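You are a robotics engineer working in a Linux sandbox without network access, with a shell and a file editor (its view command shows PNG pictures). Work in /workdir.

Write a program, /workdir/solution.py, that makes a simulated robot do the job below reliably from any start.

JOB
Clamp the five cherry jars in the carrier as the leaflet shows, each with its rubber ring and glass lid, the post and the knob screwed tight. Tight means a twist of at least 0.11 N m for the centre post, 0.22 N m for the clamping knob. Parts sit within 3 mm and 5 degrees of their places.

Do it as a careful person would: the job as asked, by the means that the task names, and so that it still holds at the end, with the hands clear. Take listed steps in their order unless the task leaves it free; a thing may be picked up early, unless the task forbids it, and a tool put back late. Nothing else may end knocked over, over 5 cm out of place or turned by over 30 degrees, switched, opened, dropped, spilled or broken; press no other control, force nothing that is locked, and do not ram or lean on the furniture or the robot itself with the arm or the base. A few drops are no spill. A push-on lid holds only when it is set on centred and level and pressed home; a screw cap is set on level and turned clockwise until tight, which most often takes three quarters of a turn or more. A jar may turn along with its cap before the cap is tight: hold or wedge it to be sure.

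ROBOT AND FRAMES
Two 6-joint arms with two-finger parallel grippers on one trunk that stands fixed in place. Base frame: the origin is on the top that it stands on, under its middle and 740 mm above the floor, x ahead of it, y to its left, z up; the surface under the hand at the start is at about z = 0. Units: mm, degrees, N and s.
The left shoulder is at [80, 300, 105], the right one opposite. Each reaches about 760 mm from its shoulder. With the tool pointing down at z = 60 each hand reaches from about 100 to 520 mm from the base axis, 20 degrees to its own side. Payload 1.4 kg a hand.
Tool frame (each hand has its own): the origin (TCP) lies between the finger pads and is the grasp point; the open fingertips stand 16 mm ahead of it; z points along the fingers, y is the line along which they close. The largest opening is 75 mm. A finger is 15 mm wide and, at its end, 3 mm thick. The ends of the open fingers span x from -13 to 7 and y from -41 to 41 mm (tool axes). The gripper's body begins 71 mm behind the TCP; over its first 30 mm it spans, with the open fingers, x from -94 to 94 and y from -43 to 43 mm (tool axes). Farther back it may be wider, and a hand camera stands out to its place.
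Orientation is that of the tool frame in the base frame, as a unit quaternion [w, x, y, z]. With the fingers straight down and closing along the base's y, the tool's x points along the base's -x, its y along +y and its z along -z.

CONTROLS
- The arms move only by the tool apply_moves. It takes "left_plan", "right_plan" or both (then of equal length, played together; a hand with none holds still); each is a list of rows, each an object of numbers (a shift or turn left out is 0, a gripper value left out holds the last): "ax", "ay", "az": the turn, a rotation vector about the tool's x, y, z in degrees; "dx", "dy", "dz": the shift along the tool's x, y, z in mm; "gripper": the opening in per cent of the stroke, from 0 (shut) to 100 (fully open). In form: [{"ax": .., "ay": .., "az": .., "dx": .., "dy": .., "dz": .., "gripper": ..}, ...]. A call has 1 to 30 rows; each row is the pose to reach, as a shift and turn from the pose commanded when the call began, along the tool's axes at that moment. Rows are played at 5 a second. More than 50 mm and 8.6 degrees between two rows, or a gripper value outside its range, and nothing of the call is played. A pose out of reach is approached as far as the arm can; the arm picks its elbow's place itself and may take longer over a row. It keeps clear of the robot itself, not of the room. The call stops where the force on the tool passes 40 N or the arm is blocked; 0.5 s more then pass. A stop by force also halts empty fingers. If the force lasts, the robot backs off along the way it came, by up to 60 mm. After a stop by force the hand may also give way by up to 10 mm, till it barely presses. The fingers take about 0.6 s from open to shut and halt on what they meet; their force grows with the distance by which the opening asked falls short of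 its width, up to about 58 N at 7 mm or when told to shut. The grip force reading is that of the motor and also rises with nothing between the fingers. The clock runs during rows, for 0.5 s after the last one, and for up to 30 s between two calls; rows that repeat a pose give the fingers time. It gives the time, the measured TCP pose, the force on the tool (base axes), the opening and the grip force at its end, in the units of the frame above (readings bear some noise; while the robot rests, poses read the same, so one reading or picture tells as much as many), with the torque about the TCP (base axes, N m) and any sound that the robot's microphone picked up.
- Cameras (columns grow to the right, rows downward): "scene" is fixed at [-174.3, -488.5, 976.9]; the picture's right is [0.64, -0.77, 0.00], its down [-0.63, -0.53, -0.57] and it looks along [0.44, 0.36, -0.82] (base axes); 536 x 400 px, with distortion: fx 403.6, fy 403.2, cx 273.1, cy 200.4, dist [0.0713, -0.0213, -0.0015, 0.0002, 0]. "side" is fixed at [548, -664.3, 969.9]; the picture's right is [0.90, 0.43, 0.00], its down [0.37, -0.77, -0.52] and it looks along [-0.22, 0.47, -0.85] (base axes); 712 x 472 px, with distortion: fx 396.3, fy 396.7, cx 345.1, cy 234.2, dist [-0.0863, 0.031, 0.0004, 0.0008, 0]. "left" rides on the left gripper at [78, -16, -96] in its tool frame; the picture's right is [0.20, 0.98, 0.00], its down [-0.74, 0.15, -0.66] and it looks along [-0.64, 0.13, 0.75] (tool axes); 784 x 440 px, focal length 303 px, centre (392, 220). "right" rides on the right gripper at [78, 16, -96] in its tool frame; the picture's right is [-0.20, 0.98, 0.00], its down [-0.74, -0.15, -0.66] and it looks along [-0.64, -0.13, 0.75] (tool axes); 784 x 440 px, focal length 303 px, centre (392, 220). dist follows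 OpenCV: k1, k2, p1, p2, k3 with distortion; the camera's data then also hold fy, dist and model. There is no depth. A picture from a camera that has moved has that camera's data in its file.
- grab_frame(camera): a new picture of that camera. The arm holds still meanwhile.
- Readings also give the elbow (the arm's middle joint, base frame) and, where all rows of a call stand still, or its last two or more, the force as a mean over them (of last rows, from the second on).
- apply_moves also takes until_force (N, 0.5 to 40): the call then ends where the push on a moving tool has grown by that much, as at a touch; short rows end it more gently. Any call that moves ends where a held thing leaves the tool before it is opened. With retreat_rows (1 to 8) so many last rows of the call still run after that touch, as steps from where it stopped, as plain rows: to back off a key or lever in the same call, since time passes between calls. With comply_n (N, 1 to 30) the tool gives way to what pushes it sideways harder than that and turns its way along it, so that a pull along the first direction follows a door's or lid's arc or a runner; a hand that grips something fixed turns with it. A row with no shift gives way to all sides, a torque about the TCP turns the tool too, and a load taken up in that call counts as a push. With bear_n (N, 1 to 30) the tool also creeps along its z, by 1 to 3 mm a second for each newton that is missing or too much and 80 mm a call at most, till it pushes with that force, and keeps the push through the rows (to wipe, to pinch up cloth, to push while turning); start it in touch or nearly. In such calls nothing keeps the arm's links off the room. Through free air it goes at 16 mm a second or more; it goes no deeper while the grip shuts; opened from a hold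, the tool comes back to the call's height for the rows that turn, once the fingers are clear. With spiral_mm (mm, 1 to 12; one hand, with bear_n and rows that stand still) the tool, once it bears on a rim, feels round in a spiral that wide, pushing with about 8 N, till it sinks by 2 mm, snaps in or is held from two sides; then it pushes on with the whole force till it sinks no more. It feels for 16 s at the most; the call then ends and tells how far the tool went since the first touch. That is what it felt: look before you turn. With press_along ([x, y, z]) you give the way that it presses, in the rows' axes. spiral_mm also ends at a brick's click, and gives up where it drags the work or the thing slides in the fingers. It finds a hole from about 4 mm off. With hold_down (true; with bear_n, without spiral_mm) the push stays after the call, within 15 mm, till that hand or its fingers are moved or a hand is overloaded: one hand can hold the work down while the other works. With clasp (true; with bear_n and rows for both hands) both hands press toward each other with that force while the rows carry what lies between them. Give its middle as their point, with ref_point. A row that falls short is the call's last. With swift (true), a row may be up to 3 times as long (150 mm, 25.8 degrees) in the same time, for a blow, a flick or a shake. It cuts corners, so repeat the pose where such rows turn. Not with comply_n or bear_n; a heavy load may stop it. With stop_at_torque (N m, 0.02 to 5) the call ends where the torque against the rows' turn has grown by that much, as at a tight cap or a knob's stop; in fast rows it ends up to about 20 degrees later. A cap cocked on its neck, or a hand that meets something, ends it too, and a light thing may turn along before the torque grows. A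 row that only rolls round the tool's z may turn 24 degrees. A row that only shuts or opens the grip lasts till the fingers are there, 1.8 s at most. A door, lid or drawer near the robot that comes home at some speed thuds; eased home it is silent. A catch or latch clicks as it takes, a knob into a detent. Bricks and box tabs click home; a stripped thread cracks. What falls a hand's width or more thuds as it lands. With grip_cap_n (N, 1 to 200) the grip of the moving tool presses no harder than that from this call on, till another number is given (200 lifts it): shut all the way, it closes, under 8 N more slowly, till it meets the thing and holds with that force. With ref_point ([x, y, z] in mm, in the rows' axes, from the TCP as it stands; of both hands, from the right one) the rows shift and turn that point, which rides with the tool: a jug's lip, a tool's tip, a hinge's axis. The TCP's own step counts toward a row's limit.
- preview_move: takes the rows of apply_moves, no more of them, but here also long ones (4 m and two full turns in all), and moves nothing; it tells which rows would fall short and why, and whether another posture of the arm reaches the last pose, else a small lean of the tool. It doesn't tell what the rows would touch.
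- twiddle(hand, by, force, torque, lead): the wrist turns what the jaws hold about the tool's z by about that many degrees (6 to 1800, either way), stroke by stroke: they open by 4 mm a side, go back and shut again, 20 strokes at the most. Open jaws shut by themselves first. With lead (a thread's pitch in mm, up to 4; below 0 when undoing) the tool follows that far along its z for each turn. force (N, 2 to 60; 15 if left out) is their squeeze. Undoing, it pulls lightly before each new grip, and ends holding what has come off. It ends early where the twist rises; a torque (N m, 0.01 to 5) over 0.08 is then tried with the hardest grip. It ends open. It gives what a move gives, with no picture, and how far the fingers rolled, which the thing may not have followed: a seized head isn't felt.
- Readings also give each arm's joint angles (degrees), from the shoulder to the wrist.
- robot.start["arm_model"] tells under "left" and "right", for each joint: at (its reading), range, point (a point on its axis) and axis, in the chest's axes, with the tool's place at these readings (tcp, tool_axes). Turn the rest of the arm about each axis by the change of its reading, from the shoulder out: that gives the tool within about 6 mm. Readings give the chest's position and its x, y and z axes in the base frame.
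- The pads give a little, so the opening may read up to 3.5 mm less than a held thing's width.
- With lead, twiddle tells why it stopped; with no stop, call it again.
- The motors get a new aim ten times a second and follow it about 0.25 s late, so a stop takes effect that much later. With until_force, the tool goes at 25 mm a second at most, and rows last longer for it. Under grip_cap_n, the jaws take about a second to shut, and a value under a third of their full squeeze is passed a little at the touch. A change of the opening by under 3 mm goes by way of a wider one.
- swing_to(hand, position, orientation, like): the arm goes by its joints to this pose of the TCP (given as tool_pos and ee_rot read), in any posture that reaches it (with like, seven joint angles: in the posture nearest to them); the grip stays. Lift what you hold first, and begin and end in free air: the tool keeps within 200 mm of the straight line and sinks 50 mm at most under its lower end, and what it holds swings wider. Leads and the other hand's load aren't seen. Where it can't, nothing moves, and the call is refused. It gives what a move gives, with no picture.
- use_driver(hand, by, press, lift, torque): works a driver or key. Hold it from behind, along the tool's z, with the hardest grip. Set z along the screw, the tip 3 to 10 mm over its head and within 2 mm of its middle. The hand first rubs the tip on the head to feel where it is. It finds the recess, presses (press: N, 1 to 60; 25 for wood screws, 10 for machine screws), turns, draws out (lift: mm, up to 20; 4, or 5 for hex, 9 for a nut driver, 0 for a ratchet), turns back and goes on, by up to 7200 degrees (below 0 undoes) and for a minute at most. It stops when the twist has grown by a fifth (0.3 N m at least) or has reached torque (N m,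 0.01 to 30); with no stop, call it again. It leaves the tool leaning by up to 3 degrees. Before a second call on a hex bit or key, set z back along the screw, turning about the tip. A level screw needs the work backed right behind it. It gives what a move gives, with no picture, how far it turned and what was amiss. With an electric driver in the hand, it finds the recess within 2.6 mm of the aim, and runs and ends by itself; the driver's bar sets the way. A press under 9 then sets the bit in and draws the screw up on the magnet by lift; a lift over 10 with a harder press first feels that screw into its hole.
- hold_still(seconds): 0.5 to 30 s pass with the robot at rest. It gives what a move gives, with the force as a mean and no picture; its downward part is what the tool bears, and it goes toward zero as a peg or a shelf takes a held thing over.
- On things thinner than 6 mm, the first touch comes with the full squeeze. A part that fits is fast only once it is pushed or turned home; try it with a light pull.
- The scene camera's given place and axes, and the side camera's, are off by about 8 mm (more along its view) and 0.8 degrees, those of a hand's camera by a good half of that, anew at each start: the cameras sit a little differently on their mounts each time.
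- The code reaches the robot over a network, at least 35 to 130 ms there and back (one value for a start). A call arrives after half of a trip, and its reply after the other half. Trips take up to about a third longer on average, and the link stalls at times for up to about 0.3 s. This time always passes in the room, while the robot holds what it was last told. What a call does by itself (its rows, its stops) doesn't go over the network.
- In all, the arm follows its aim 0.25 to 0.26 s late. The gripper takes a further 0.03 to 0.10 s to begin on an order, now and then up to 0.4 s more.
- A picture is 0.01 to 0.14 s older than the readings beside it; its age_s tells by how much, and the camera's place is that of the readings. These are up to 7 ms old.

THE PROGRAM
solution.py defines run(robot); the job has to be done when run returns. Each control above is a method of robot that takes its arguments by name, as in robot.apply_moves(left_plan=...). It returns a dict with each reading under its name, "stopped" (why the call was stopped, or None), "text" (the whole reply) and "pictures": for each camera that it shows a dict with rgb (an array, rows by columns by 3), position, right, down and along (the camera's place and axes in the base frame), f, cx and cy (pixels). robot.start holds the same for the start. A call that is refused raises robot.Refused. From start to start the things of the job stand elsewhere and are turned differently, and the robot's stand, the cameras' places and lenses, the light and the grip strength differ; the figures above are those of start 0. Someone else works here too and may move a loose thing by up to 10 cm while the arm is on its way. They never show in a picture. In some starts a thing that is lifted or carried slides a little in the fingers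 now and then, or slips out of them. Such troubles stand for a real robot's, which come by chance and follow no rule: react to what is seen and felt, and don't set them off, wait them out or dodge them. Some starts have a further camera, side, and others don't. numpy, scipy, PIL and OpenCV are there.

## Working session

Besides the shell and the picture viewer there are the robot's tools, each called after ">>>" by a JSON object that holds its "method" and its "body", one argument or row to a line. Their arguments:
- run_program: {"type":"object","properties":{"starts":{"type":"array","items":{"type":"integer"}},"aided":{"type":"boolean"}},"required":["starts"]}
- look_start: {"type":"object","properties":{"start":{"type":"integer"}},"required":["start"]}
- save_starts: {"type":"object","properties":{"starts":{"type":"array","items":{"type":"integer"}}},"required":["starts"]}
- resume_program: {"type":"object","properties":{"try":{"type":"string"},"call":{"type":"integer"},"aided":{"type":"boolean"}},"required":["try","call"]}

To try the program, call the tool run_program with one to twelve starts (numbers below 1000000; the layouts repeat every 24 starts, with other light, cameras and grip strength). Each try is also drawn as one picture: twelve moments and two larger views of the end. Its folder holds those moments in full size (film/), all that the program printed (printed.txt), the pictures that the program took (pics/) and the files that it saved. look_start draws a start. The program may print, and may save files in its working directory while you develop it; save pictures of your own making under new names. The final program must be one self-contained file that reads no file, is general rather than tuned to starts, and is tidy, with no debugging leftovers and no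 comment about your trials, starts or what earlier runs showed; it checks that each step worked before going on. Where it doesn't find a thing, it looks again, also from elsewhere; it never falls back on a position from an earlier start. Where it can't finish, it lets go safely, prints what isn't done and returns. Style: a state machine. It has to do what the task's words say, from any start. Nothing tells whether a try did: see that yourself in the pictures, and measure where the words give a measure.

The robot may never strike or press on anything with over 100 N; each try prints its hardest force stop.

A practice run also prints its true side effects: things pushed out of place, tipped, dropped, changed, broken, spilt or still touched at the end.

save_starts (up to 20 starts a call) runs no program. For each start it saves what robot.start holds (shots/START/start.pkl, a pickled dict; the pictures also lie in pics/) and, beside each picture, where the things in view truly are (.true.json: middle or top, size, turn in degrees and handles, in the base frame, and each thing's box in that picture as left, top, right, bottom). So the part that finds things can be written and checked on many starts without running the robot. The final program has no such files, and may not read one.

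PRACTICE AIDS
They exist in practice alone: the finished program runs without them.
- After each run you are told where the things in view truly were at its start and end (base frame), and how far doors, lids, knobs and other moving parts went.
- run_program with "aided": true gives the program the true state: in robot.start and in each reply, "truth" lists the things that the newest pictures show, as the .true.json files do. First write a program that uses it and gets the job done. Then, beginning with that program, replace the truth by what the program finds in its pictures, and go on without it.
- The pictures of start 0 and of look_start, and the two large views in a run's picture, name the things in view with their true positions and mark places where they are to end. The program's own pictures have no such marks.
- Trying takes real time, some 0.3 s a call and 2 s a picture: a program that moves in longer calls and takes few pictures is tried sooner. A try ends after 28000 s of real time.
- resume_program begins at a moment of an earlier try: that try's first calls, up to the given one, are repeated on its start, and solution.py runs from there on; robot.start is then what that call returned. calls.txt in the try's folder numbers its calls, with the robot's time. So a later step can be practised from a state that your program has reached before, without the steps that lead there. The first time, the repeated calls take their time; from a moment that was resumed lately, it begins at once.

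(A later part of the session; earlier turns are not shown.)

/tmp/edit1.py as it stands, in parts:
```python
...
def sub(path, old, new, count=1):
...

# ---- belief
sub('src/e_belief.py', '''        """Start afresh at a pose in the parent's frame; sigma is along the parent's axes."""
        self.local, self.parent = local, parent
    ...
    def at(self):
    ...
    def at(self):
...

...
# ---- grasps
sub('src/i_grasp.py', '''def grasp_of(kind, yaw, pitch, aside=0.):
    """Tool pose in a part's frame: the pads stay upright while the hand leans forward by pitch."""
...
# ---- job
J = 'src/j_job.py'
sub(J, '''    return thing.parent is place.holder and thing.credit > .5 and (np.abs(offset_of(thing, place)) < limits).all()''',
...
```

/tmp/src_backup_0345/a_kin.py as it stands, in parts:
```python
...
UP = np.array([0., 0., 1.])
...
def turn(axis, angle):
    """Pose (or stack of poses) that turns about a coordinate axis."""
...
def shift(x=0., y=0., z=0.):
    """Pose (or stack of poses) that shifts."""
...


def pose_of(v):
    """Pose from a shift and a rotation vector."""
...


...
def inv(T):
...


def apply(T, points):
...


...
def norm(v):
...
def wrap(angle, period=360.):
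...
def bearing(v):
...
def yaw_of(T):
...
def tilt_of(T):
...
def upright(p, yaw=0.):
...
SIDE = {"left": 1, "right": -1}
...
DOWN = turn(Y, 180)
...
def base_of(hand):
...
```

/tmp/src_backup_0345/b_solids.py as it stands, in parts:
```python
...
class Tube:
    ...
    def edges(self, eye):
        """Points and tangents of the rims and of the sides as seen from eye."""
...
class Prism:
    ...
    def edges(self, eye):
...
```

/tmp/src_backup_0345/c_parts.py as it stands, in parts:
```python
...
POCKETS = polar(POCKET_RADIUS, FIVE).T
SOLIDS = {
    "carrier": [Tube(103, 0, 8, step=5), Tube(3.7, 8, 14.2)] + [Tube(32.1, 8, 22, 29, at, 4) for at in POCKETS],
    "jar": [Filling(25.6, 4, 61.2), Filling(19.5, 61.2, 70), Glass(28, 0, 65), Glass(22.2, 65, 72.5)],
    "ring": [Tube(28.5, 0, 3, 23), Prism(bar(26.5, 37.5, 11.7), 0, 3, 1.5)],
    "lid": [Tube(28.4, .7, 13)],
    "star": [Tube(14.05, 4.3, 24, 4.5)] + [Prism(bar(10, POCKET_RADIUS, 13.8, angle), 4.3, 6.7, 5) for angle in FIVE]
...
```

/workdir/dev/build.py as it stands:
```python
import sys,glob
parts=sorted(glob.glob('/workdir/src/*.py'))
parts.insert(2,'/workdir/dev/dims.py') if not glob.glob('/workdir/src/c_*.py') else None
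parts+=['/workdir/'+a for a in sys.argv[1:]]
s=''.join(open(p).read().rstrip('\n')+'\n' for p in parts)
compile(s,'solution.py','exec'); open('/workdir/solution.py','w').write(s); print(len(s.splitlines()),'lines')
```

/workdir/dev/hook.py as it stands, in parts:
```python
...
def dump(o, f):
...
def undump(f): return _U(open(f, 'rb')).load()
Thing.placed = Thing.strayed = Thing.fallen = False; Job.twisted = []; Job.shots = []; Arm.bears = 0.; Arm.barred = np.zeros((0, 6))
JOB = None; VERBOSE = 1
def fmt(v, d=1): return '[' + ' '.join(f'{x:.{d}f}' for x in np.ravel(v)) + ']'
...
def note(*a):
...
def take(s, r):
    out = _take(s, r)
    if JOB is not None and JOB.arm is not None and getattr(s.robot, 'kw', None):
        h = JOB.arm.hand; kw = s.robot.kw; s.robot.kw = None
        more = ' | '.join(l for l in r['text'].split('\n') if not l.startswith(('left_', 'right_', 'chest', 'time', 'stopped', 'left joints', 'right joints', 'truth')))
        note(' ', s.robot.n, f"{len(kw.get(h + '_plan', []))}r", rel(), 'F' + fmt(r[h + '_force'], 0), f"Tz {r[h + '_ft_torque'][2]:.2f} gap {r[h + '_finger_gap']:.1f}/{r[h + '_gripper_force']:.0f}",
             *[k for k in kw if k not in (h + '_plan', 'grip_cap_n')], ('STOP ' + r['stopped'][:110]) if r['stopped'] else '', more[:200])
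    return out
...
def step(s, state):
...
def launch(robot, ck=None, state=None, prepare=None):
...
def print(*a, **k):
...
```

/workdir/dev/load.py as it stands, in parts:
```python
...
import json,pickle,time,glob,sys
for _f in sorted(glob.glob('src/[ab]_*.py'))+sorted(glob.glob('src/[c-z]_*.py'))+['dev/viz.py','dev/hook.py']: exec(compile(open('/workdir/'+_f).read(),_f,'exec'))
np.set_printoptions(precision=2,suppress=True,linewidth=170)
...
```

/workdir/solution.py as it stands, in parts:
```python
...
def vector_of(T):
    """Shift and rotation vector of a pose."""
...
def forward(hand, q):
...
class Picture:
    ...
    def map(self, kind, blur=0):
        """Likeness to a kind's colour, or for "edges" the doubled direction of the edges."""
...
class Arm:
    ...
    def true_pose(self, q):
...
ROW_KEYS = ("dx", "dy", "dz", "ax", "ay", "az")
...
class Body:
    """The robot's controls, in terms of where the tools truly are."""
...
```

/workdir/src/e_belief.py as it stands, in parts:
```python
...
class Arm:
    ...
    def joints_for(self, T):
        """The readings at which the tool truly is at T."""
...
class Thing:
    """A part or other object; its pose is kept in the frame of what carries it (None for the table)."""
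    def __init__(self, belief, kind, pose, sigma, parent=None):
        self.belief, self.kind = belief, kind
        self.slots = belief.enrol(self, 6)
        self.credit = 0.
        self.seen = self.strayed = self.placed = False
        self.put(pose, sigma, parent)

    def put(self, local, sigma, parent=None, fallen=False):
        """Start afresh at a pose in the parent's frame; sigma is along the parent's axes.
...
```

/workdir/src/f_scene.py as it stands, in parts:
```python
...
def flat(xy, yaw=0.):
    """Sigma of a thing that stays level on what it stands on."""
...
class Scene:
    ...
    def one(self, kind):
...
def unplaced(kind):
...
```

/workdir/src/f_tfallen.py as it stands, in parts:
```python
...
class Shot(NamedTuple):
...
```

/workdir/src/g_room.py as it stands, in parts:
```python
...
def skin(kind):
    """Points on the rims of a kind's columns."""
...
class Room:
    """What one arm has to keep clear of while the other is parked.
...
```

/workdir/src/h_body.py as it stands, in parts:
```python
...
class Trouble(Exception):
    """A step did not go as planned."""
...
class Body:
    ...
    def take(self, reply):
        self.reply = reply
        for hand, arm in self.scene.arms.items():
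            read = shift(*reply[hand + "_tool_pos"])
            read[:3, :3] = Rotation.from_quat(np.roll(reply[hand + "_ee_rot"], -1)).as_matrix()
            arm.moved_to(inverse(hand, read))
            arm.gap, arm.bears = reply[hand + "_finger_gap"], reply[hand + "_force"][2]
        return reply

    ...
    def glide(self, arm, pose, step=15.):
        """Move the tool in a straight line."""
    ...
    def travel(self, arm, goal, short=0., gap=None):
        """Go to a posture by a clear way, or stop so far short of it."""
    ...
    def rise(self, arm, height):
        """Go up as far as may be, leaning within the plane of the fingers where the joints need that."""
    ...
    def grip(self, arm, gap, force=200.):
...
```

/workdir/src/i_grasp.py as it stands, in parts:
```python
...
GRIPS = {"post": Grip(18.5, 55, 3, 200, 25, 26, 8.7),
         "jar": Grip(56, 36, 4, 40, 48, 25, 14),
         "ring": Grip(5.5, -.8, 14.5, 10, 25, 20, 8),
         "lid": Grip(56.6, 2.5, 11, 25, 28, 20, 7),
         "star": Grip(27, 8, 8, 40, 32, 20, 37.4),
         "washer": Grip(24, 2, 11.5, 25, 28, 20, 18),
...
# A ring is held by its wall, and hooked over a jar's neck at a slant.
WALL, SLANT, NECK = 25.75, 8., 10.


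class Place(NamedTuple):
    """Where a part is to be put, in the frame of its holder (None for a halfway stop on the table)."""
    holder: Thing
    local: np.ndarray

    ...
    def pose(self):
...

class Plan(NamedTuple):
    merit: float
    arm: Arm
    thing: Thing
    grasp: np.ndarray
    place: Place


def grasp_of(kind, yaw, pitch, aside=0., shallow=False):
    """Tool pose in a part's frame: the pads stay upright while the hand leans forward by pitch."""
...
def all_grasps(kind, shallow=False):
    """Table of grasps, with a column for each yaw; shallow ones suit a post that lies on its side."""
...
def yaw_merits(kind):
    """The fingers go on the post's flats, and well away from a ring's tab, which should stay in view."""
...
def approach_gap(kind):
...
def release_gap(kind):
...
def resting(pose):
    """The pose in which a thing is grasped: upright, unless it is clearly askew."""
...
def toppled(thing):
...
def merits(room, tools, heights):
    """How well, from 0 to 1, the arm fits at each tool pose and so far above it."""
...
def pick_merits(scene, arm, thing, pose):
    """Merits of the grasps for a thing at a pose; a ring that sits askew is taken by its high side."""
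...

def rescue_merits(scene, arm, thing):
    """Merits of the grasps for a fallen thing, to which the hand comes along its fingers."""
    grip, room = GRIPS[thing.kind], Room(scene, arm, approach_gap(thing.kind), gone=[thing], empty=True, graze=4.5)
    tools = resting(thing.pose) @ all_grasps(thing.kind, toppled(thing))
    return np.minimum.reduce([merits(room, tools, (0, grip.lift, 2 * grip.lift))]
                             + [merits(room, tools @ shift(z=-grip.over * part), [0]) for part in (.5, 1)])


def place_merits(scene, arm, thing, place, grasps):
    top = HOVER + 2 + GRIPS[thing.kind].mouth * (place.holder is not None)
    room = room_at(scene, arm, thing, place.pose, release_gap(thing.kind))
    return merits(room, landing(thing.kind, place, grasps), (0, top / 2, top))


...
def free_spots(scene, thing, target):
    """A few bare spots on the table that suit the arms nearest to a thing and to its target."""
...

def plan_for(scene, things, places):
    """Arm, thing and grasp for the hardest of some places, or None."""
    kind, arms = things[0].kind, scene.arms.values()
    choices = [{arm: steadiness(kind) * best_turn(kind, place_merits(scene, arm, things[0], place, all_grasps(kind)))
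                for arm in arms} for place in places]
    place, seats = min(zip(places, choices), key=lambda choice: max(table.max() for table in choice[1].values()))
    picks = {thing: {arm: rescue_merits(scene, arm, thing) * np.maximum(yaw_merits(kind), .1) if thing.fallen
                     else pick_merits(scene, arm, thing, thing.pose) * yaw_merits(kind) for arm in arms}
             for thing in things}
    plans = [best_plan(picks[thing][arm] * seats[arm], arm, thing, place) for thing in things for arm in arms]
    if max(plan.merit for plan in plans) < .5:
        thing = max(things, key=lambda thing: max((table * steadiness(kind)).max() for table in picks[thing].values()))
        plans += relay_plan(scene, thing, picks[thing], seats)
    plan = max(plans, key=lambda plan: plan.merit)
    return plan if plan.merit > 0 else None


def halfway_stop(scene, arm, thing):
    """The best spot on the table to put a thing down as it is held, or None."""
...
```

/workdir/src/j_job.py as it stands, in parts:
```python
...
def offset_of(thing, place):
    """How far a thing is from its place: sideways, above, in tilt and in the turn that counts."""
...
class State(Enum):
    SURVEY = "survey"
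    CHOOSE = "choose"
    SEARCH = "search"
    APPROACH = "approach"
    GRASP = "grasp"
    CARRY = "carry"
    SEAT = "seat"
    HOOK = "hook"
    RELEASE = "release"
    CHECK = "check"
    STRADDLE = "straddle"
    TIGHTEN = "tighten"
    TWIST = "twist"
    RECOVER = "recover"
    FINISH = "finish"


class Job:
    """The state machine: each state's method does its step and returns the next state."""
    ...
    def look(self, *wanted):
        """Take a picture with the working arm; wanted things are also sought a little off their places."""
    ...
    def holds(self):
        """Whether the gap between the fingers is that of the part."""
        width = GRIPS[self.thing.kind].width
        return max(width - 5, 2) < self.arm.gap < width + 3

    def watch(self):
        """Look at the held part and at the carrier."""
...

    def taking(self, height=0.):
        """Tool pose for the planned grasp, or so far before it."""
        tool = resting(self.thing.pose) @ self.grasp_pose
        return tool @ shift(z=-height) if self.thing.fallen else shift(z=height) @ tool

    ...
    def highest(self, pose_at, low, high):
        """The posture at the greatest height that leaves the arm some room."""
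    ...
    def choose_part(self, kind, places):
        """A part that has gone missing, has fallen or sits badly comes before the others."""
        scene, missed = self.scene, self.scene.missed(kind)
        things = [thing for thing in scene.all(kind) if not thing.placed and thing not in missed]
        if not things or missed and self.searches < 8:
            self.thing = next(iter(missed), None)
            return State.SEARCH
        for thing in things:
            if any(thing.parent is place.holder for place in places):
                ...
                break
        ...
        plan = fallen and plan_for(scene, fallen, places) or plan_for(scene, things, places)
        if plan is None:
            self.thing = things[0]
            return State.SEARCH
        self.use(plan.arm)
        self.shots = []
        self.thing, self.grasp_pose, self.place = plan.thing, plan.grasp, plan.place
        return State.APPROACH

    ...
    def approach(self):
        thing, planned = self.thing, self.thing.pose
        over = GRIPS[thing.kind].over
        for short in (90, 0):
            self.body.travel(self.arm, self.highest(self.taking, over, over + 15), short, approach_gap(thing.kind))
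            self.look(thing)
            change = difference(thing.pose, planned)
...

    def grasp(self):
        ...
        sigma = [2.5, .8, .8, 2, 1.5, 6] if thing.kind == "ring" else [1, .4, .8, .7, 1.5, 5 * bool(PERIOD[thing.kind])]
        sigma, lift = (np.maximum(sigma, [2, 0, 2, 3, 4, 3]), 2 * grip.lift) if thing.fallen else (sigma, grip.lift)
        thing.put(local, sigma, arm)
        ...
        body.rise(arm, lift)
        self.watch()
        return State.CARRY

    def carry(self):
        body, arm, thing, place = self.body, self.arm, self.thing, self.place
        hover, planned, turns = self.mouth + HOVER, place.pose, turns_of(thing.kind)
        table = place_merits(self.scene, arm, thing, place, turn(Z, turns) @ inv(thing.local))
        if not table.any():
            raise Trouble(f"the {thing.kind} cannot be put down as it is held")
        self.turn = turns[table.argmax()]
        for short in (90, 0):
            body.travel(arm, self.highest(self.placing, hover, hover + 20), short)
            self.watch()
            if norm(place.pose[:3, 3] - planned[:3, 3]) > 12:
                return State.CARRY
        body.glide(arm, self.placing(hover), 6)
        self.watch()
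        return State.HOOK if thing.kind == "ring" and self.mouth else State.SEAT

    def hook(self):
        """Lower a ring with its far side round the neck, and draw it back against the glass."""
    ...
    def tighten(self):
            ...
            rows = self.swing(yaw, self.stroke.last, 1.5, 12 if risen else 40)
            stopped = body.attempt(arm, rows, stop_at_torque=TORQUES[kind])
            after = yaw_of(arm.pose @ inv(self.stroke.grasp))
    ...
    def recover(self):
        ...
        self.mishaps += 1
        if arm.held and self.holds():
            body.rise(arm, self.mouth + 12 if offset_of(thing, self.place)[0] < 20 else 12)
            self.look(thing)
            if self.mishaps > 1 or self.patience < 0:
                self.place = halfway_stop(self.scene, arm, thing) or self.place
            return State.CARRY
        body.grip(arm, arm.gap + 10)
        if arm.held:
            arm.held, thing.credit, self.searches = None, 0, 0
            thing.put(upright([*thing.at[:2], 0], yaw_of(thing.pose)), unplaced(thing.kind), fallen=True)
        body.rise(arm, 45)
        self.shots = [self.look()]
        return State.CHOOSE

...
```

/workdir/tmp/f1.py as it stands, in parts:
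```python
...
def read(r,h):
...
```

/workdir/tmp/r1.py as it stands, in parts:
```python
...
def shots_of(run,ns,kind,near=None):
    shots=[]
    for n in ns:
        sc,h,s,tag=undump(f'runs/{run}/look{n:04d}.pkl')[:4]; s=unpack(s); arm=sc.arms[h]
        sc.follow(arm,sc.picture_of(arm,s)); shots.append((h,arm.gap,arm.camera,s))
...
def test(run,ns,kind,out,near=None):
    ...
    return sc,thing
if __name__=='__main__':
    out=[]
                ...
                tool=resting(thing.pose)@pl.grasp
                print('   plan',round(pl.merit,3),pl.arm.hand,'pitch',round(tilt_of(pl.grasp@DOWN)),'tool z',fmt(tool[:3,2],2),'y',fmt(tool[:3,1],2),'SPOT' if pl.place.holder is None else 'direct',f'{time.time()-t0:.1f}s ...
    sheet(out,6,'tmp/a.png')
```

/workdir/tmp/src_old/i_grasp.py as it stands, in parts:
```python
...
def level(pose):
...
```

```bash
cd /workdir; cat > /tmp/edit6.py <<'EOF'
exec(open('/tmp/edit1.py').read().split('# ---- belief')[0])
G='src/i_grasp.py'
s=open(G).read()
a=s.index('def rescue_merits'); b=s.index('def place_merits')
s=s[:a]+'''def rescue_merits(scene, arm, thing, tools):
    """Merits of tool poses at a fallen thing, to which the hand comes along its fingers."""
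    room = Room(scene, arm, release_gap(thing.kind), gone=[thing], empty=True, graze=4.5)
    return np.minimum.reduce([merits(room, tools, (0, 20, 40))]
                             + [merits(room, tools @ shift(z=-GRIPS[thing.kind].over * part), [0]) for part in (.5, 1)])


def grasp_merits(scene, arm, thing):
    """Merits of the grasps for a thing as it lies."""
    if not thing.fallen:
        return pick_merits(scene, arm, thing, thing.pose) * yaw_merits(thing.kind)
    tools = resting(thing.pose) @ all_grasps(thing.kind, toppled(thing))
    return rescue_merits(scene, arm, thing, tools) * np.maximum(yaw_merits(thing.kind), .1)


'''+s[b:]
s=s.replace('''    picks = {thing: {arm: rescue_merits(scene, arm, thing) * np.maximum(yaw_merits(kind), .1) if thing.fallen
                     else pick_merits(scene, arm, thing, thing.pose) * yaw_merits(kind) for arm in arms}
             for thing in things}
''','''    picks = {thing: {arm: grasp_merits(scene, arm, thing) for arm in arms} for thing in things}
''')
s=s.replace('''    plan = max(plans, key=lambda plan: plan.merit)
    return plan if plan.merit > 0 else None
''','''    plans += [tumble_plan(scene, arm, thing) for thing in things if thing.fallen for arm in arms]
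    plan = max(plans, key=lambda plan: plan.merit)
    return plan if plan.merit > 0 else None
''')
s=s.replace('''def plan_for(scene, things, places):''','''def pinches(kind):
    """Grasps from any side, good only for getting hold of a part; the fingers must miss the rest of it."""
    yaws, pitches = np.meshgrid(np.arange(0, 360, 90 if kind == "ring" else 15), np.arange(0, 360, 15))
    grasps = np.array(HANDLES[kind])[:, None, None] @ turn(Z, yaws) @ turn(Y, pitches) @ shift(-1, 0, -12)
    grasps = grasps.reshape(-1, 4, 4)
    x, y, z = np.moveaxis(apply(inv(grasps), np.vstack([solid.edges(UP)[0][::2] for solid in SOLIDS[kind]])), -1, 0)
    aside = np.abs(y) - GRIPS[kind].width / 2
    swept = (aside > 2.5) & (aside < 15 - z / 3) & (z < 17) & (x < 8) & (x > z - 22)
    return grasps[~(swept | (z < -58)).any(1)]


def promise(kind, loads):
    """How well a part will come to rest when it is let go in these attitudes; a post is to lie level."""
    miss = np.abs(tilt_of(loads) - 90 * (kind == "post"))
    return np.exp(-np.minimum(miss, 180 - miss if kind in ("ring", "washer") else miss) / 45)


def tumble_plan(scene, arm, thing):
    """A pinch with which a thing that lies badly can at least be laid down better."""
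    grasps = pinches(thing.kind)
    grasps = grasps[tilt_of(thing.pose @ grasps) > 125]
    tools = resting(thing.pose) @ grasps
    prospect = promise(thing.kind, LEANS[tilt_of(LEANS) > 130, None] @ inv(grasps)).max(0)
    table = .15 * rescue_merits(scene, arm, thing, tools) * prospect * tools[:, 2, 2] ** 2
    return Plan(table.max(), arm, thing, grasps[table.argmax()], None)


def dropping(scene, arm, thing):
    """Tool pose at which to let a held thing go over a bare spot, or None; a post's tip is to point at the arm."""
    kind, room, best, found = thing.kind, Room(scene, arm, release_gap(thing.kind), empty=True), 0, None
    leans = (turn(Z, np.arange(0, 360, 24))[:, None] @ LEANS).reshape(-1, 4, 4)
    loads = leans @ thing.local
    points = apply(loads, skin(kind))
    foot = np.c_[points.mean(1)[:, :2], points[..., 2].min(1)]
    for spot, height in product(free_spots(scene, thing, thing.at), (3, 22, 45)):
        tools = shift(*(spot - foot + height * UP).T) @ leans
        table = np.minimum(merits(room, tools, (0, 25)), merits(room, tools @ shift(z=-25), [0]))
        table = np.sqrt(table) * promise(kind, loads) * np.exp(-height / 60)
        if kind == "post":
            table *= np.exp(-np.abs(wrap(bearing(loads[:, :3, 2]) - bearing(base_of(arm.hand) - spot))) / 60)
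        if table.max() > best:
            best, found = table.max(), tools[table.argmax()]
    return found


def plan_for(scene, things, places):''')
s=s.replace('''WALL, SLANT, NECK = 25.75, 8., 10.
''','''WALL, SLANT, NECK = 25.75, 8., 10.
# Where a fallen part can be pinched, across the z of these frames, and how the hand may lean when it lets go.
HANDLES = {"post": [shift(z=30), shift(z=55)], "jar": [shift(z=45)], "lid": [shift(z=7)], "washer": [shift(z=5)],
           "knob": [shift(z=18)], "star": [shift(z=15)] + [shift(*at, 4) for at in POCKETS],
           "ring": [turn(Z, angle) @ shift(WALL, 0, 1.5) @ turn(X, 90) for angle in range(20, 341, 20)]}
LEANS = np.array([turn(axis, angle) @ DOWN for axis in (X, Y) for angle in range(-72, 73, 12)])
''')
s=s.replace('''class Plan(NamedTuple):
''','''class Plan(NamedTuple):
    """Without a place, the thing is only to be tumbled into a better pose."""
''')
open(G,'w').write(s)

J='src/j_job.py'
sub(J,'''    CARRY = "carry"
''','''    CARRY = "carry"
    TUMBLE = "tumble"
''')
sub(J,"return max(width - 5, 2) < self.arm.gap < width + 3","return max(width - 5.5, 1.5) < self.arm.gap < width + 3")
sub(J,'''        if plan is None:
            self.thing = things[0]
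            return State.SEARCH
''','''        if plan is None:
            self.thing = things[0]
            self.thing.fallen = True
            return State.SEARCH
''')
sub(J,'''        over = GRIPS[thing.kind].over
        for short in (90, 0):
            self.body.travel(self.arm, self.highest(self.taking, over, over + 15), short, approach_gap(thing.kind))
''','''        over, gap = GRIPS[thing.kind].over, (release_gap if thing.fallen else approach_gap)(thing.kind)
        for short in (90, 0):
            self.body.travel(self.arm, self.highest(self.taking, over, over + 15), short, gap)
''')
sub(J,"2 * grip.lift) if thing.fallen","70) if thing.fallen")
sub(J,'''        self.watch()
        return State.CARRY

    def carry(self):''','''        self.watch()
        return State.CARRY if self.place else State.TUMBLE

    def tumble(self):
        """Let the part go over a bare spot, turned as well as the grip allows, to be found and taken anew."""
        body, arm, thing = self.body, self.arm, self.thing
        tool = dropping(self.scene, arm, thing)
        if tool is None:
            raise Trouble(f"there is nowhere to lay the {thing.kind}")
        body.travel(arm, arm.joints_for(shift(z=25) @ tool))
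        self.watch()
        body.glide(arm, tool, 5)
        body.grip(arm, release_gap(thing.kind))
        self.lose()
        body.glide(arm, tool @ shift(z=-25), 8)
        return State.RECOVER

    def carry(self):''')
sub(J,'''    def taking(self, height=0.):''','''    def lose(self):
        """Note that the part has left the hand and lies somewhere below."""
        self.arm.held, self.thing.credit, self.searches = None, 0, 0
        self.thing.put(upright([*self.thing.at[:2], 0]), unplaced(self.thing.kind), fallen=True)

    def taking(self, height=0.):''')
s=open(J).read()
a=s.index('        if arm.held and self.holds():'); b=s.index('        body.rise(arm, 45)\n')
s=s[:a]+'''        if arm.held and self.holds():
            body.rise(arm, 12 + (self.mouth if self.place and offset_of(thing, self.place)[0] < 20 else 0))
            self.look(thing)
            if self.mishaps > 1 or self.patience < 0:
                self.place = halfway_stop(self.scene, arm, thing)
            return State.CARRY if self.place else State.TUMBLE
        body.grip(arm, arm.gap + 10)
        if arm.held:
            self.lose()
'''+s[b:]
open(J,'w').write(s)
EOF
python /tmp/edit6.py
python - <<'EOF'
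s=open('/workdir/tmp/r1.py').read()
s=s.replace("""'SPOT' if pl.place.holder is None else 'direct',f'{time.time()-t0:.1f}s')""","""'TUMBLE' if pl.place is None else 'SPOT' if pl.place.holder is None else 'direct',f'{time.time()-t0:.1f}s')
                if pl.place is None:
                    t0=time.time(); pl.arm.q=pl.arm.joints_for(tool); thing.put(inv(pl.grasp),flat(1),pl.arm); pl.arm.held=thing; d=dropping(sc,pl.arm,thing); L=d@thing.local
                    print('   drop at',fmt(d[:3,3],0),'tool z',fmt(d[:3,2],2),'load z',fmt(L[:3,2],2),'lowest',apply(L,skin(kind))[:,2].min().round(),f'{time.time()-t0:.1f}s')""")
open('/workdir/tmp/r1.py','w').write(s)
EOF
timeout 500 python tmp/r1.py "[('025_start48',[67,69,71,73],'post'),('025_start53',[695,697,699,702],'star'),('025_start68',[510,536,538,541],'ring')]"
```

```text
025_start48 [67, 69, 71, 73] post from [305 -49 0] -> ('[310.2 -50.9 26.7]', '[0.90 -0.44 -0.01]', 91, True) 2.0s 3.0s
   plan 0.066 right pitch 52 tool z [-0.44 0.53 -0.73] y [0.42 0.84 0.35] direct 1.5s
025_start53 [695, 697, 699, 702] star from [331 -150 0] -> ('[367.1 -183.7 12.1]', '[-0.04 -0.18 0.98]', 10, True) 2.0s 5.2s
   plan 0.68 right pitch 10 tool z [-0.02 0.33 -0.94] y [0.93 0.36 0.10] direct 1.4s
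025_start68 [510, 536, 538, 541] ring from [331 130 0] -> ('[345.2 134.6 67.1]', '[0.86 0.44 0.25]', 75, True) 1.9s 4.7s
   plan 0.038 left pitch 45 tool z [-0.27 -0.72 -0.65] y [-0.14 0.69 -0.71] SPOT 5.2s
```

```bash
cd /workdir; cat > tmp/r2.py <<'EOF'
exec(open('tmp/r1.py').read().split("if __name__")[0])
for run,ns,kind in eval(sys.argv[1]):
    sc,thing=test(run,ns,kind,[])
    for a in sc.arms.values(): a.held=None
    dump((sc,sc.things.index(thing)),f'tmp/fallen_{kind}.pkl')
    print(len(pinches(kind)), [(t.kind,fmt(t.at,0)) for t in sc.things if norm(t.at-thing.at)<130])
    for arm in sc.arms.values():
        t0=time.time(); pl=tumble_plan(sc,arm,thing); tool=thing.pose@pl.grasp
        print(arm.hand,round(pl.merit,3),'tcp',fmt(tool[:3,3],0),'z',fmt(tool[:3,2],2),'y',fmt(tool[:3,1],2),rescue_merits(sc,arm,thing,tool[None]),promise(kind,LEANS[tilt_of(LEANS) > 130]@inv(pl.grasp)).max(),f'{time.time()-t0:.1f}s')
        if pl.merit>0:
            old=thing.pose; t0=time.time(); arm.q=arm.joints_for(tool); thing.put(inv(pl.grasp),flat(1),arm); arm.held=thing; d=dropping(sc,arm,thing); L=d@thing.local
            print('   drop at',fmt(d[:3,3],0),'tool z',fmt(d[:3,2],2),'load z',fmt(L[:3,2],2),'lowest',apply(L,skin(kind))[:,2].min().round(),f'{time.time()-t0:.1f}s')
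            arm.held=None; thing.put(old,flat(1),fallen=True)
EOF
timeout 500 python tmp/r2.py "[('025_start48',[67,69,71,73],'post'),('025_start68',[510,536,538,541],'ring')]"
```

```text
025_start48 [67, 69, 71, 73] post from [305 -49 0] -> ('[310.2 -50.9 26.7]', '[0.90 -0.44 -0.01]', 91, True) 2.2s 3.1s
1032 [('carrier', '[304 -48 -0]'), ('post', '[310 -51 27]')]
left 0.042 tcp [335 -64 38] z [0.23 -0.09 -0.97] y [0.44 0.90 0.03] [0.32] 0.935506985031618 0.1s
   drop at [147 -7 42] tool z [0.04 0.20 -0.98] load z [-0.93 0.25 -0.25] lowest 3.0 0.5s
right 0.063 tcp [338 -65 38] z [0.00 0.03 -1.00] y [0.44 0.90 0.03] [0.42] 1.0 0.1s
   drop at [149 4 25] tool z [-0.00 -0.00 -1.00] load z [-0.98 -0.21 0.00] lowest 3.0 1.2s
025_start68 [510, 536, 538, 541] ring from [331 130 0] -> ('[345.2 134.6 67.1]', '[0.86 0.44 0.25]', 75, True) 1.9s 4.7s
1010 [('carrier', '[258 135 -0]'), ('ring', '[345 135 67]'), ('ring', '[289 192 74]'), ('ring', '[271 69 74]'), ('jar', '[289 193 9]'), ('jar', '[324 124 9]'), ('jar', '[270 70 9]'), ('post', '[258 135 8]')]
left 0.029 tcp [338 130 104] z [0.23 0.12 -0.97] y [0.86 0.44 0.25] [0.53] 0.3932407208685985 0.2s
   drop at [317 434 37] tool z [0.00 0.87 -0.50] load z [-0.00 0.50 0.87] lowest 3.0 1.6s
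right 0.02 tcp [340 127 103] z [0.10 0.34 -0.93] y [0.86 0.44 0.25] [0.39] 0.3932407208685985 0.2s
   drop at [143 -3 37] tool z [-0.35 0.79 -0.50] load z [-0.20 0.46 0.87] lowest 3.0 0.6s
```

```bash
cd /workdir; cat > /tmp/edit7.py <<'EOF'
exec(open('/tmp/edit1.py').read().split('# ---- belief')[0])
G='src/i_grasp.py'
s=open(G).read()
a=s.index('def dropping'); b=s.index('def plan_for')
s=s[:a]+'''def dropping(scene, arm, thing):
    """Tool pose at which to let a held thing go over a bare spot, or None."""
    kind, room, best, found = thing.kind, Room(scene, arm, release_gap(thing.kind), empty=True), 0, None
    leans = (turn(Z, np.arange(0, 360, 24))[:, None] @ LEANS).reshape(-1, 4, 4)
    loads = leans @ thing.local
    points = apply(loads, skin(kind))
    foot = np.c_[points.mean(1)[:, :2], points[..., 2].min(1)]
    for spot in free_spots(scene, thing, scene.one("carrier").at):
        worth = promise(kind, loads)
        if kind == "post":
            lying = shift(*spot[:2], 9.5) @ turn(Z, bearing(loads[:, :3, 2])) @ turn(Y, 90) @ shift(z=-50)
            onward = [rescue_merits(scene, either, thing, lying @ grasp_of(kind, 0, 45, shallow=True))
                      for either in scene.arms.values()]
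            worth *= np.max(onward, 0) + .01
        for height in (3, 22, 45):
            tools = shift(*(spot - foot + height * UP).T) @ leans
            table = np.minimum(merits(room, tools, (0, 25)), merits(room, tools @ shift(z=-25), [0]))
            table = np.sqrt(table) * worth * np.exp(-height / 60)
            if table.max() > best:
                best, found = table.max(), tools[table.argmax()]
    return found


'''+s[b:]
s=s.replace("table = .15 * rescue_merits(scene, arm, thing, tools) * prospect * tools[:, 2, 2] ** 2","table = rescue_merits(scene, arm, thing, tools) * prospect * tools[:, 2, 2] ** 2 * .3 / (1 + thing.tumbles) ** 3")
open(G,'w').write(s)
sub('src/e_belief.py','        self.credit = 0.\n','        self.credit, self.tumbles = 0., 0\n')
sub('src/j_job.py','''        body.grip(arm, release_gap(thing.kind))
        self.lose()
''','''        body.grip(arm, release_gap(thing.kind))
        thing.tumbles += 1
        self.lose()
''')
sub('dev/hook.py','Job.shots = [];','Job.shots = []; Thing.tumbles = 0;')
sub('dev/hook.py',"""{'SPOT' if s.place.holder is None else ''}{fmt(s.place.pose[:3, 3], 0)}\"""","""{'TUMBLE' if s.place is None else ('SPOT' if s.place.holder is None else '') + fmt(s.place.pose[:3, 3], 0)}{' FALLEN tilt %.0f' % tilt_of(t.pose) if t.fallen else ''}\"""")
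EOF
python /tmp/edit7.py; timeout 500 python tmp/r2.py "[('025_start48',[67,69,71,73],'post'),('025_start68',[510,536,538,541],'ring')]"
```

```text
025_start48 [67, 69, 71, 73] post from [305 -49 0] -> ('[310.2 -50.9 26.7]', '[0.90 -0.44 -0.01]', 91, True) 2.0s 3.1s
1032 [('carrier', '[304 -48 -0]'), ('post', '[310 -51 27]')]
left 0.084 tcp [335 -64 38] z [0.23 -0.09 -0.97] y [0.44 0.90 0.03] [0.32] 0.935506985031618 0.1s
   drop at [123 21 28] tool z [0.06 -0.20 -0.98] load z [0.31 -0.95 -0.05] lowest 3.0 1.3s
right 0.127 tcp [338 -65 38] z [0.00 0.03 -1.00] y [0.44 0.90 0.03] [0.42] 1.0 0.1s
   drop at [344 -378 25] tool z [0.00 0.00 -1.00] load z [0.31 0.95 0.00] lowest 3.0 1.9s
025_start68 [510, 536, 538, 541] ring from [331 130 0] -> ('[345.2 134.6 67.1]', '[0.86 0.44 0.25]', 75, True) 1.8s 4.3s
1010 [('carrier', '[258 135 -0]'), ('ring', '[345 135 67]'), ('ring', '[289 192 74]'), ('ring', '[271 69 74]'), ('jar', '[289 193 9]'), ('jar', '[324 124 9]'), ('jar', '[270 70 9]'), ('post', '[258 135 8]')]
left 0.059 tcp [338 130 104] z [0.23 0.12 -0.97] y [0.86 0.44 0.25] [0.53] 0.3932407208685985 0.1s
   drop at [317 434 37] tool z [0.00 0.87 -0.50] load z [-0.00 0.50 0.87] lowest 3.0 1.8s
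right 0.04 tcp [340 127 103] z [0.10 0.34 -0.93] y [0.86 0.44 0.25] [0.39] 0.3932407208685985 0.2s
   drop at [143 -3 37] tool z [-0.35 0.79 -0.50] load z [-0.20 0.46 0.87] lowest 3.0 0.6s
```

```bash
cd /workdir; cat > dev/x3.py <<'EOF'
# dev only: let go of parts on purpose to practise the recovery
GROUPS = [dict(post=1, ring=.6, jar=.1, knob=1), dict(lid=.7, star=1, ring=.2, washer=1), dict(post=.7, washer=1, knob=1, star=.6, lid=.15)]
RNG = CHANCES = None
_play = Body.play
def play(s, arm, qs, gap=None):
    t = arm.held
    if t is not None and JOB.statename == 'carry' and gap is None:
        if not hasattr(t, 'fate'):
            t.fate = RNG.choice(3, p=[.6, .3, .1]) if RNG.random() < CHANCES.get(t.kind, 0) else -1
        t.fate -= 1
        if t.fate == -1:
            k = int(RNG.integers(min(len(qs), 26) // 3, min(len(qs), 26)))
            poses = forward(arm.hand, qs[:k + 4])
            rows = [dict(zip(ROW_KEYS, map(float, step))) for step in vector_of(inv(forward(arm.hand, arm.q)) @ poses)]
            rows = rows + rows[-1:] * (k + 4 - len(rows))
            for row in rows[k:]: row['gripper'] = min(100, (GRIPS[t.kind].width + 8) / .75)
            note('FORCED DROP', t.kind, fmt((arm.true_pose(qs[min(k + 1, len(qs) - 1)]) @ t.local)[:3, 3], 0))
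            s.take(s.robot.apply_moves(**{arm.hand + '_plan': rows}))
            raise Trouble('dropped')
    return _play(s, arm, qs, gap)
Body.play = play
_locate = locate
def locate(scene, thing, shots):
    ok = _locate(scene, thing, shots)
    note('LOCATE', thing.kind, len(shots), ok, fmt(thing.at, 0), f'tilt {tilt_of(thing.pose):.0f}', 'fallen' if thing.fallen else 'flat')
    return ok
STOP = lambda job, state: job.body.robot.n > getattr(job, 'n0', 0) + 1400
def run(robot):
    global RNG, CHANCES
    seed = int(robot.start['pictures']['left']['rgb'].astype(int).sum())
    RNG = np.random.default_rng(seed); CHANCES = GROUPS[seed % 3]; note('GROUP', CHANCES)
    launch(robot)
EOF
python dev/build.py dev/hook.py dev/x3.py; python -m pyflakes solution.py 2>/dev/null | head; cat tmp/p2.py
```

```text
2484 lines
exec(open('dev/load.py').read())
for f in sorted(glob.glob('tmp/lay/*.pkl'))[int(sys.argv[1])::2]:
    sc=undump(f); out=[]; t0=time.time()
    for a in sc.arms.values(): a.q=PARKED[a.hand]
    if sc.one("stand") and not sc.one("post"): sc.add("post", shift(z=7), [.7, .7, .5, 1, 1, 17], sc.one("stand")).credit = 1
    for i in range(60):
        kind=next((k for k in STEPS if places_for(sc,k)),None)
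        if not kind: break
        things=[t for t in sc.all(kind) if not t.placed]
        if not things:
            pl=places_for(sc,kind)[0]; t=sc.add(kind,pl.local,[1]*6,pl.holder); t.placed=True; out.append(kind+':none'); continue
        p=plan_for(sc,things,places_for(sc,kind))
        if p is None:
            out.append(kind.upper()+':FAIL'); pl=places_for(sc,kind)[0]; things[0].put(pl.local,[1]*6,pl.holder); things[0].placed=True; continue
        out.append(f"{kind[0]}{p.arm.hand[0].upper()}{np.degrees(np.arccos(-p.grasp[2,2])):.0f}{'>' if p.place.holder is None else ''}({p.merit*10:.0f})")
        p.thing.put(p.place.local,[1]*6,p.place.holder); p.thing.placed=p.place.holder is not None
    print(int(f[-6:-4])%24,fmt(sc.one('carrier').at[:2],0),f'{time.time()-t0:.0f}s',' '.join(out),flush=True)
```

```bash
cd /workdir; cat > tmp/m1.py <<'EOF'
exec(open('tmp/r1.py').read().split("if __name__")[0])
import builtins
def note(*a): builtins.print(*[str(x)[:150] for x in a]) if not str(a[0]).startswith(' ') else None
def dump(*a): pass
class Mock:
    Refused=KeyError
    def __init__(s,job):
        s.job=job; s.T={h:forward(h,a.q) for h,a in job.scene.arms.items()}; s.gap={h:a.gap for h,a in job.scene.arms.items()}; s.n=0; s.kw=None; s.truth=None; s.start=s.reply()
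    def reply(s,stopped=None):
        r=dict(stopped=stopped,text='',time=0)
        for h,T in s.T.items():
            r[h+'_tool_pos']=T[:3,3]; r[h+'_ee_rot']=np.roll(Rotation.from_matrix(T[:3,:3]).as_quat(),1); r[h+'_finger_gap']=s.gap[h]; r[h+'_force']=[0,0,0]; r[h+'_ft_torque']=[0,0,0]; r[h+'_gripper_force']=0
        return r
    def apply_moves(s,**kw):
        s.n+=1
        for h in SIDE:
            rows=kw.get(h+'_plan')
            if rows:
                P=np.array([np.eye(4)]+[pose_of([r[k] for k in ROW_KEYS]) for r in rows]); d=vector_of(inv(P[:-1])@P[1:])
                assert len(rows)<=30 and norm(d[:,:3]).max()<50 and norm(d[:,3:]).max()<8.6,(d,)
                s.T[h]=s.T[h]@P[-1]
                if 'gripper' in rows[-1]: s.gap[h]=rows[-1]['gripper']*.75 or GRIPS[s.job.thing.kind].width
        return s.reply('torque' if 'stop_at_torque' in kw else None)
def go(run,ck,ns,kind,steps):
    job,n,name=undump(f'runs/{run}/'+ck); sc,thing,shots,_=shots_of(run,ns,kind)
    for t in job.scene.things: t.fallen=False
    job.body.robot=Mock(job); job.n0=0
    pool=[Shot(job.scene.arms[s.arm.hand],*s[1:]) for s in shots]
    def look(self,*w):
        for t in self.scene.things: t.seen=not t.lost
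        return pool.pop(0) if pool else None
    Job.look=look
    real=globals().setdefault('_loc',locate)
    def loc(scene,thing,shots):
        if shots[-1] is not None: ok=real(scene,thing,shots)
        else:
            P=LAST[0]; ok=True
            if kind=='post': thing.put(shift(*P[:2,3],9.5)@turn(Z,bearing(P[:3,2]))@turn(Y,90),[1]*6,fallen=True)
            else: thing.put(upright([*P[:2,3],0],yaw_of(P)),flat(2))
            thing.credit=2
        note('LOCATE',ok,fmt(thing.at,0)); return ok
    globals()['locate']=loc
    LAST=[None]; lose=globals().setdefault('_lose',Job.lose)
    def lose2(self): LAST[0]=self.thing.pose; lose(self)
    Job.lose=lose2
    state=State(name)
    for i in range(steps):
        try: state=job.step(state)
        except Trouble as e: state=State.RECOVER
        if not state: break
go('025_start48','ck0064_recover.pkl',[67,69,71,73],'post',24)
go('025_start68','ck0507_recover.pkl',[510,536,538,541],'ring',24)
go('025_start53','ck0692_recover.pkl',[695,697,699,702],'star',18)
EOF
timeout 550 python tmp/m1.py
```

```text
0 RECOVER post  t=131 cpu=2
2 CHOOSE   t=0 cpu=2
2 SEARCH post  t=0 cpu=2
3 CHOOSE   t=0 cpu=2
3 SEARCH post  t=0 cpu=2
LOCATE False [305 -49 0]
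4 CHOOSE   t=0 cpu=4
4 SEARCH post  t=0 cpu=4
LOCATE True [310 -51 27]
6 CHOOSE   t=0 cpu=8
7 APPROACH post right at [310 -51 27] pitch 90 -> TUMBLE FALLEN tilt 91 t=0 cpu=9
9 GRASP post  t=0 cpu=9
13 TUMBLE post  t=0 cpu=9
17 RECOVER post  t=0 cpu=11
19 CHOOSE   t=0 cpu=11
19 SEARCH post  t=0 cpu=11
20 CHOOSE   t=0 cpu=12
20 SEARCH post  t=0 cpu=12
LOCATE True [335 -408 10]
21 CHOOSE   t=0 cpu=12
21 APPROACH post right at [335 -408 10] pitch 52 -> [304 -48 6] FALLEN tilt 90 t=0 cpu=13
23 GRASP post  t=0 cpu=13
27 CARRY post  t=0 cpu=14
30 SEAT post  t=0 cpu=14
32 RELEASE post  t=0 cpu=14
34 CHECK post  t=0 cpu=14
OFFSET True [0.0 4.7 0.0 0.0] 
34 CHOOSE   t=0 cpu=14
0 RECOVER ring  t=1032 cpu=15
2 CHOOSE   t=0 cpu=15
2 SEARCH ring  t=0 cpu=15
3 CHOOSE   t=0 cpu=15
3 SEARCH ring  t=0 cpu=15
LOCATE True [344 136 61]
5 CHOOSE   t=0 cpu=19
6 APPROACH ring left at [344 136 61] pitch 52 -> [270 70 75] FALLEN tilt 79 t=0 cpu=25
8 GRASP ring  t=0 cpu=25
12 CARRY ring  t=0 cpu=25
15 HOOK ring  t=0 cpu=26
18 RELEASE ring  t=0 cpu=26
20 CHECK ring  t=0 cpu=26
OFFSET True [0.0 0.0 0.0 0.1] 
20 CHOOSE   t=0 cpu=26
20 APPROACH ring left at [469 563 16] pitch 16 -> [324 124 74] t=0 cpu=27
22 GRASP ring  t=0 cpu=27
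26 CARRY ring  t=0 cpu=27
30 HOOK ring  t=0 cpu=27
33 RELEASE ring  t=0 cpu=27
35 CHECK ring  t=0 cpu=27
OFFSET True [0.0 0.0 0.0 0.3] 
35 CHOOSE   t=0 cpu=27
35 APPROACH lid left at [204 -52 -0] pitch 0 -> [212 181 76] t=0 cpu=31
37 GRASP lid  t=0 cpu=31
41 CARRY lid  t=0 cpu=31
44 SEAT lid  t=0 cpu=31
0 RECOVER star  t=1287 cpu=33
2 CHOOSE   t=0 cpu=33
2 SEARCH star  t=0 cpu=33
3 CHOOSE   t=0 cpu=33
3 SEARCH star  t=0 cpu=33
LOCATE False [331 -150 0]
4 CHOOSE   t=0 cpu=36
4 SEARCH star  t=0 cpu=36
LOCATE True [367 -184 12]
6 CHOOSE   t=0 cpu=41
7 APPROACH star right at [367 -184 12] pitch 10 -> [323 -58 89] FALLEN tilt 10 t=0 cpu=42
9 GRASP star  t=0 cpu=43
13 CARRY star  t=0 cpu=43
16 SEAT star  t=0 cpu=43
26 RELEASE star  t=0 cpu=43
28 CHECK star  t=0 cpu=43
OFFSET True [0.0 0.0 0.0 0.0] 
28 CHOOSE   t=0 cpu=43
28 APPROACH washer right at [87 -81 -0] pitch 10 -> [323 -58 112] t=0 cpu=44
30 GRASP washer  t=0 cpu=44
34 CARRY washer  t=0 cpu=44
```

```bash
cd /workdir; cat > /tmp/edit8.py <<'EOF'
exec(open('/tmp/edit1.py').read().split('# ---- belief')[0])
sub('src/i_grasp.py',"""    table = rescue_merits(scene, arm, thing, tools) * prospect * tools[:, 2, 2] ** 2 * .3 / (1 + thing.tumbles) ** 3
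""","""    need = (.55 - .42 * promise(thing.kind, thing.pose)) / (1 + thing.tumbles) ** 2
    table = need * prospect * rescue_merits(scene, arm, thing, tools) * tools[:, 2, 2] ** 2
""")
EOF
python /tmp/edit8.py; timeout 550 python tmp/m1.py | grep -E "APPROACH|Error|Trace"; python dev/build.py dev/hook.py dev/x3.py
```

```text
7 APPROACH post right at [310 -51 27] pitch 52 -> [304 -48 6] FALLEN tilt 91 t=0 cpu=9
6 APPROACH ring left at [344 136 61] pitch 52 -> [270 70 75] FALLEN tilt 79 t=0 cpu=24
20 APPROACH ring left at [469 563 16] pitch 16 -> [324 124 74] t=0 cpu=26
35 APPROACH lid left at [204 -52 -0] pitch 0 -> [212 181 76] t=0 cpu=30
7 APPROACH star right at [367 -184 12] pitch 10 -> [323 -58 89] FALLEN tilt 10 t=0 cpu=42
28 APPROACH washer right at [87 -81 -0] pitch 10 -> [323 -58 112] t=0 cpu=43
2485 lines
```

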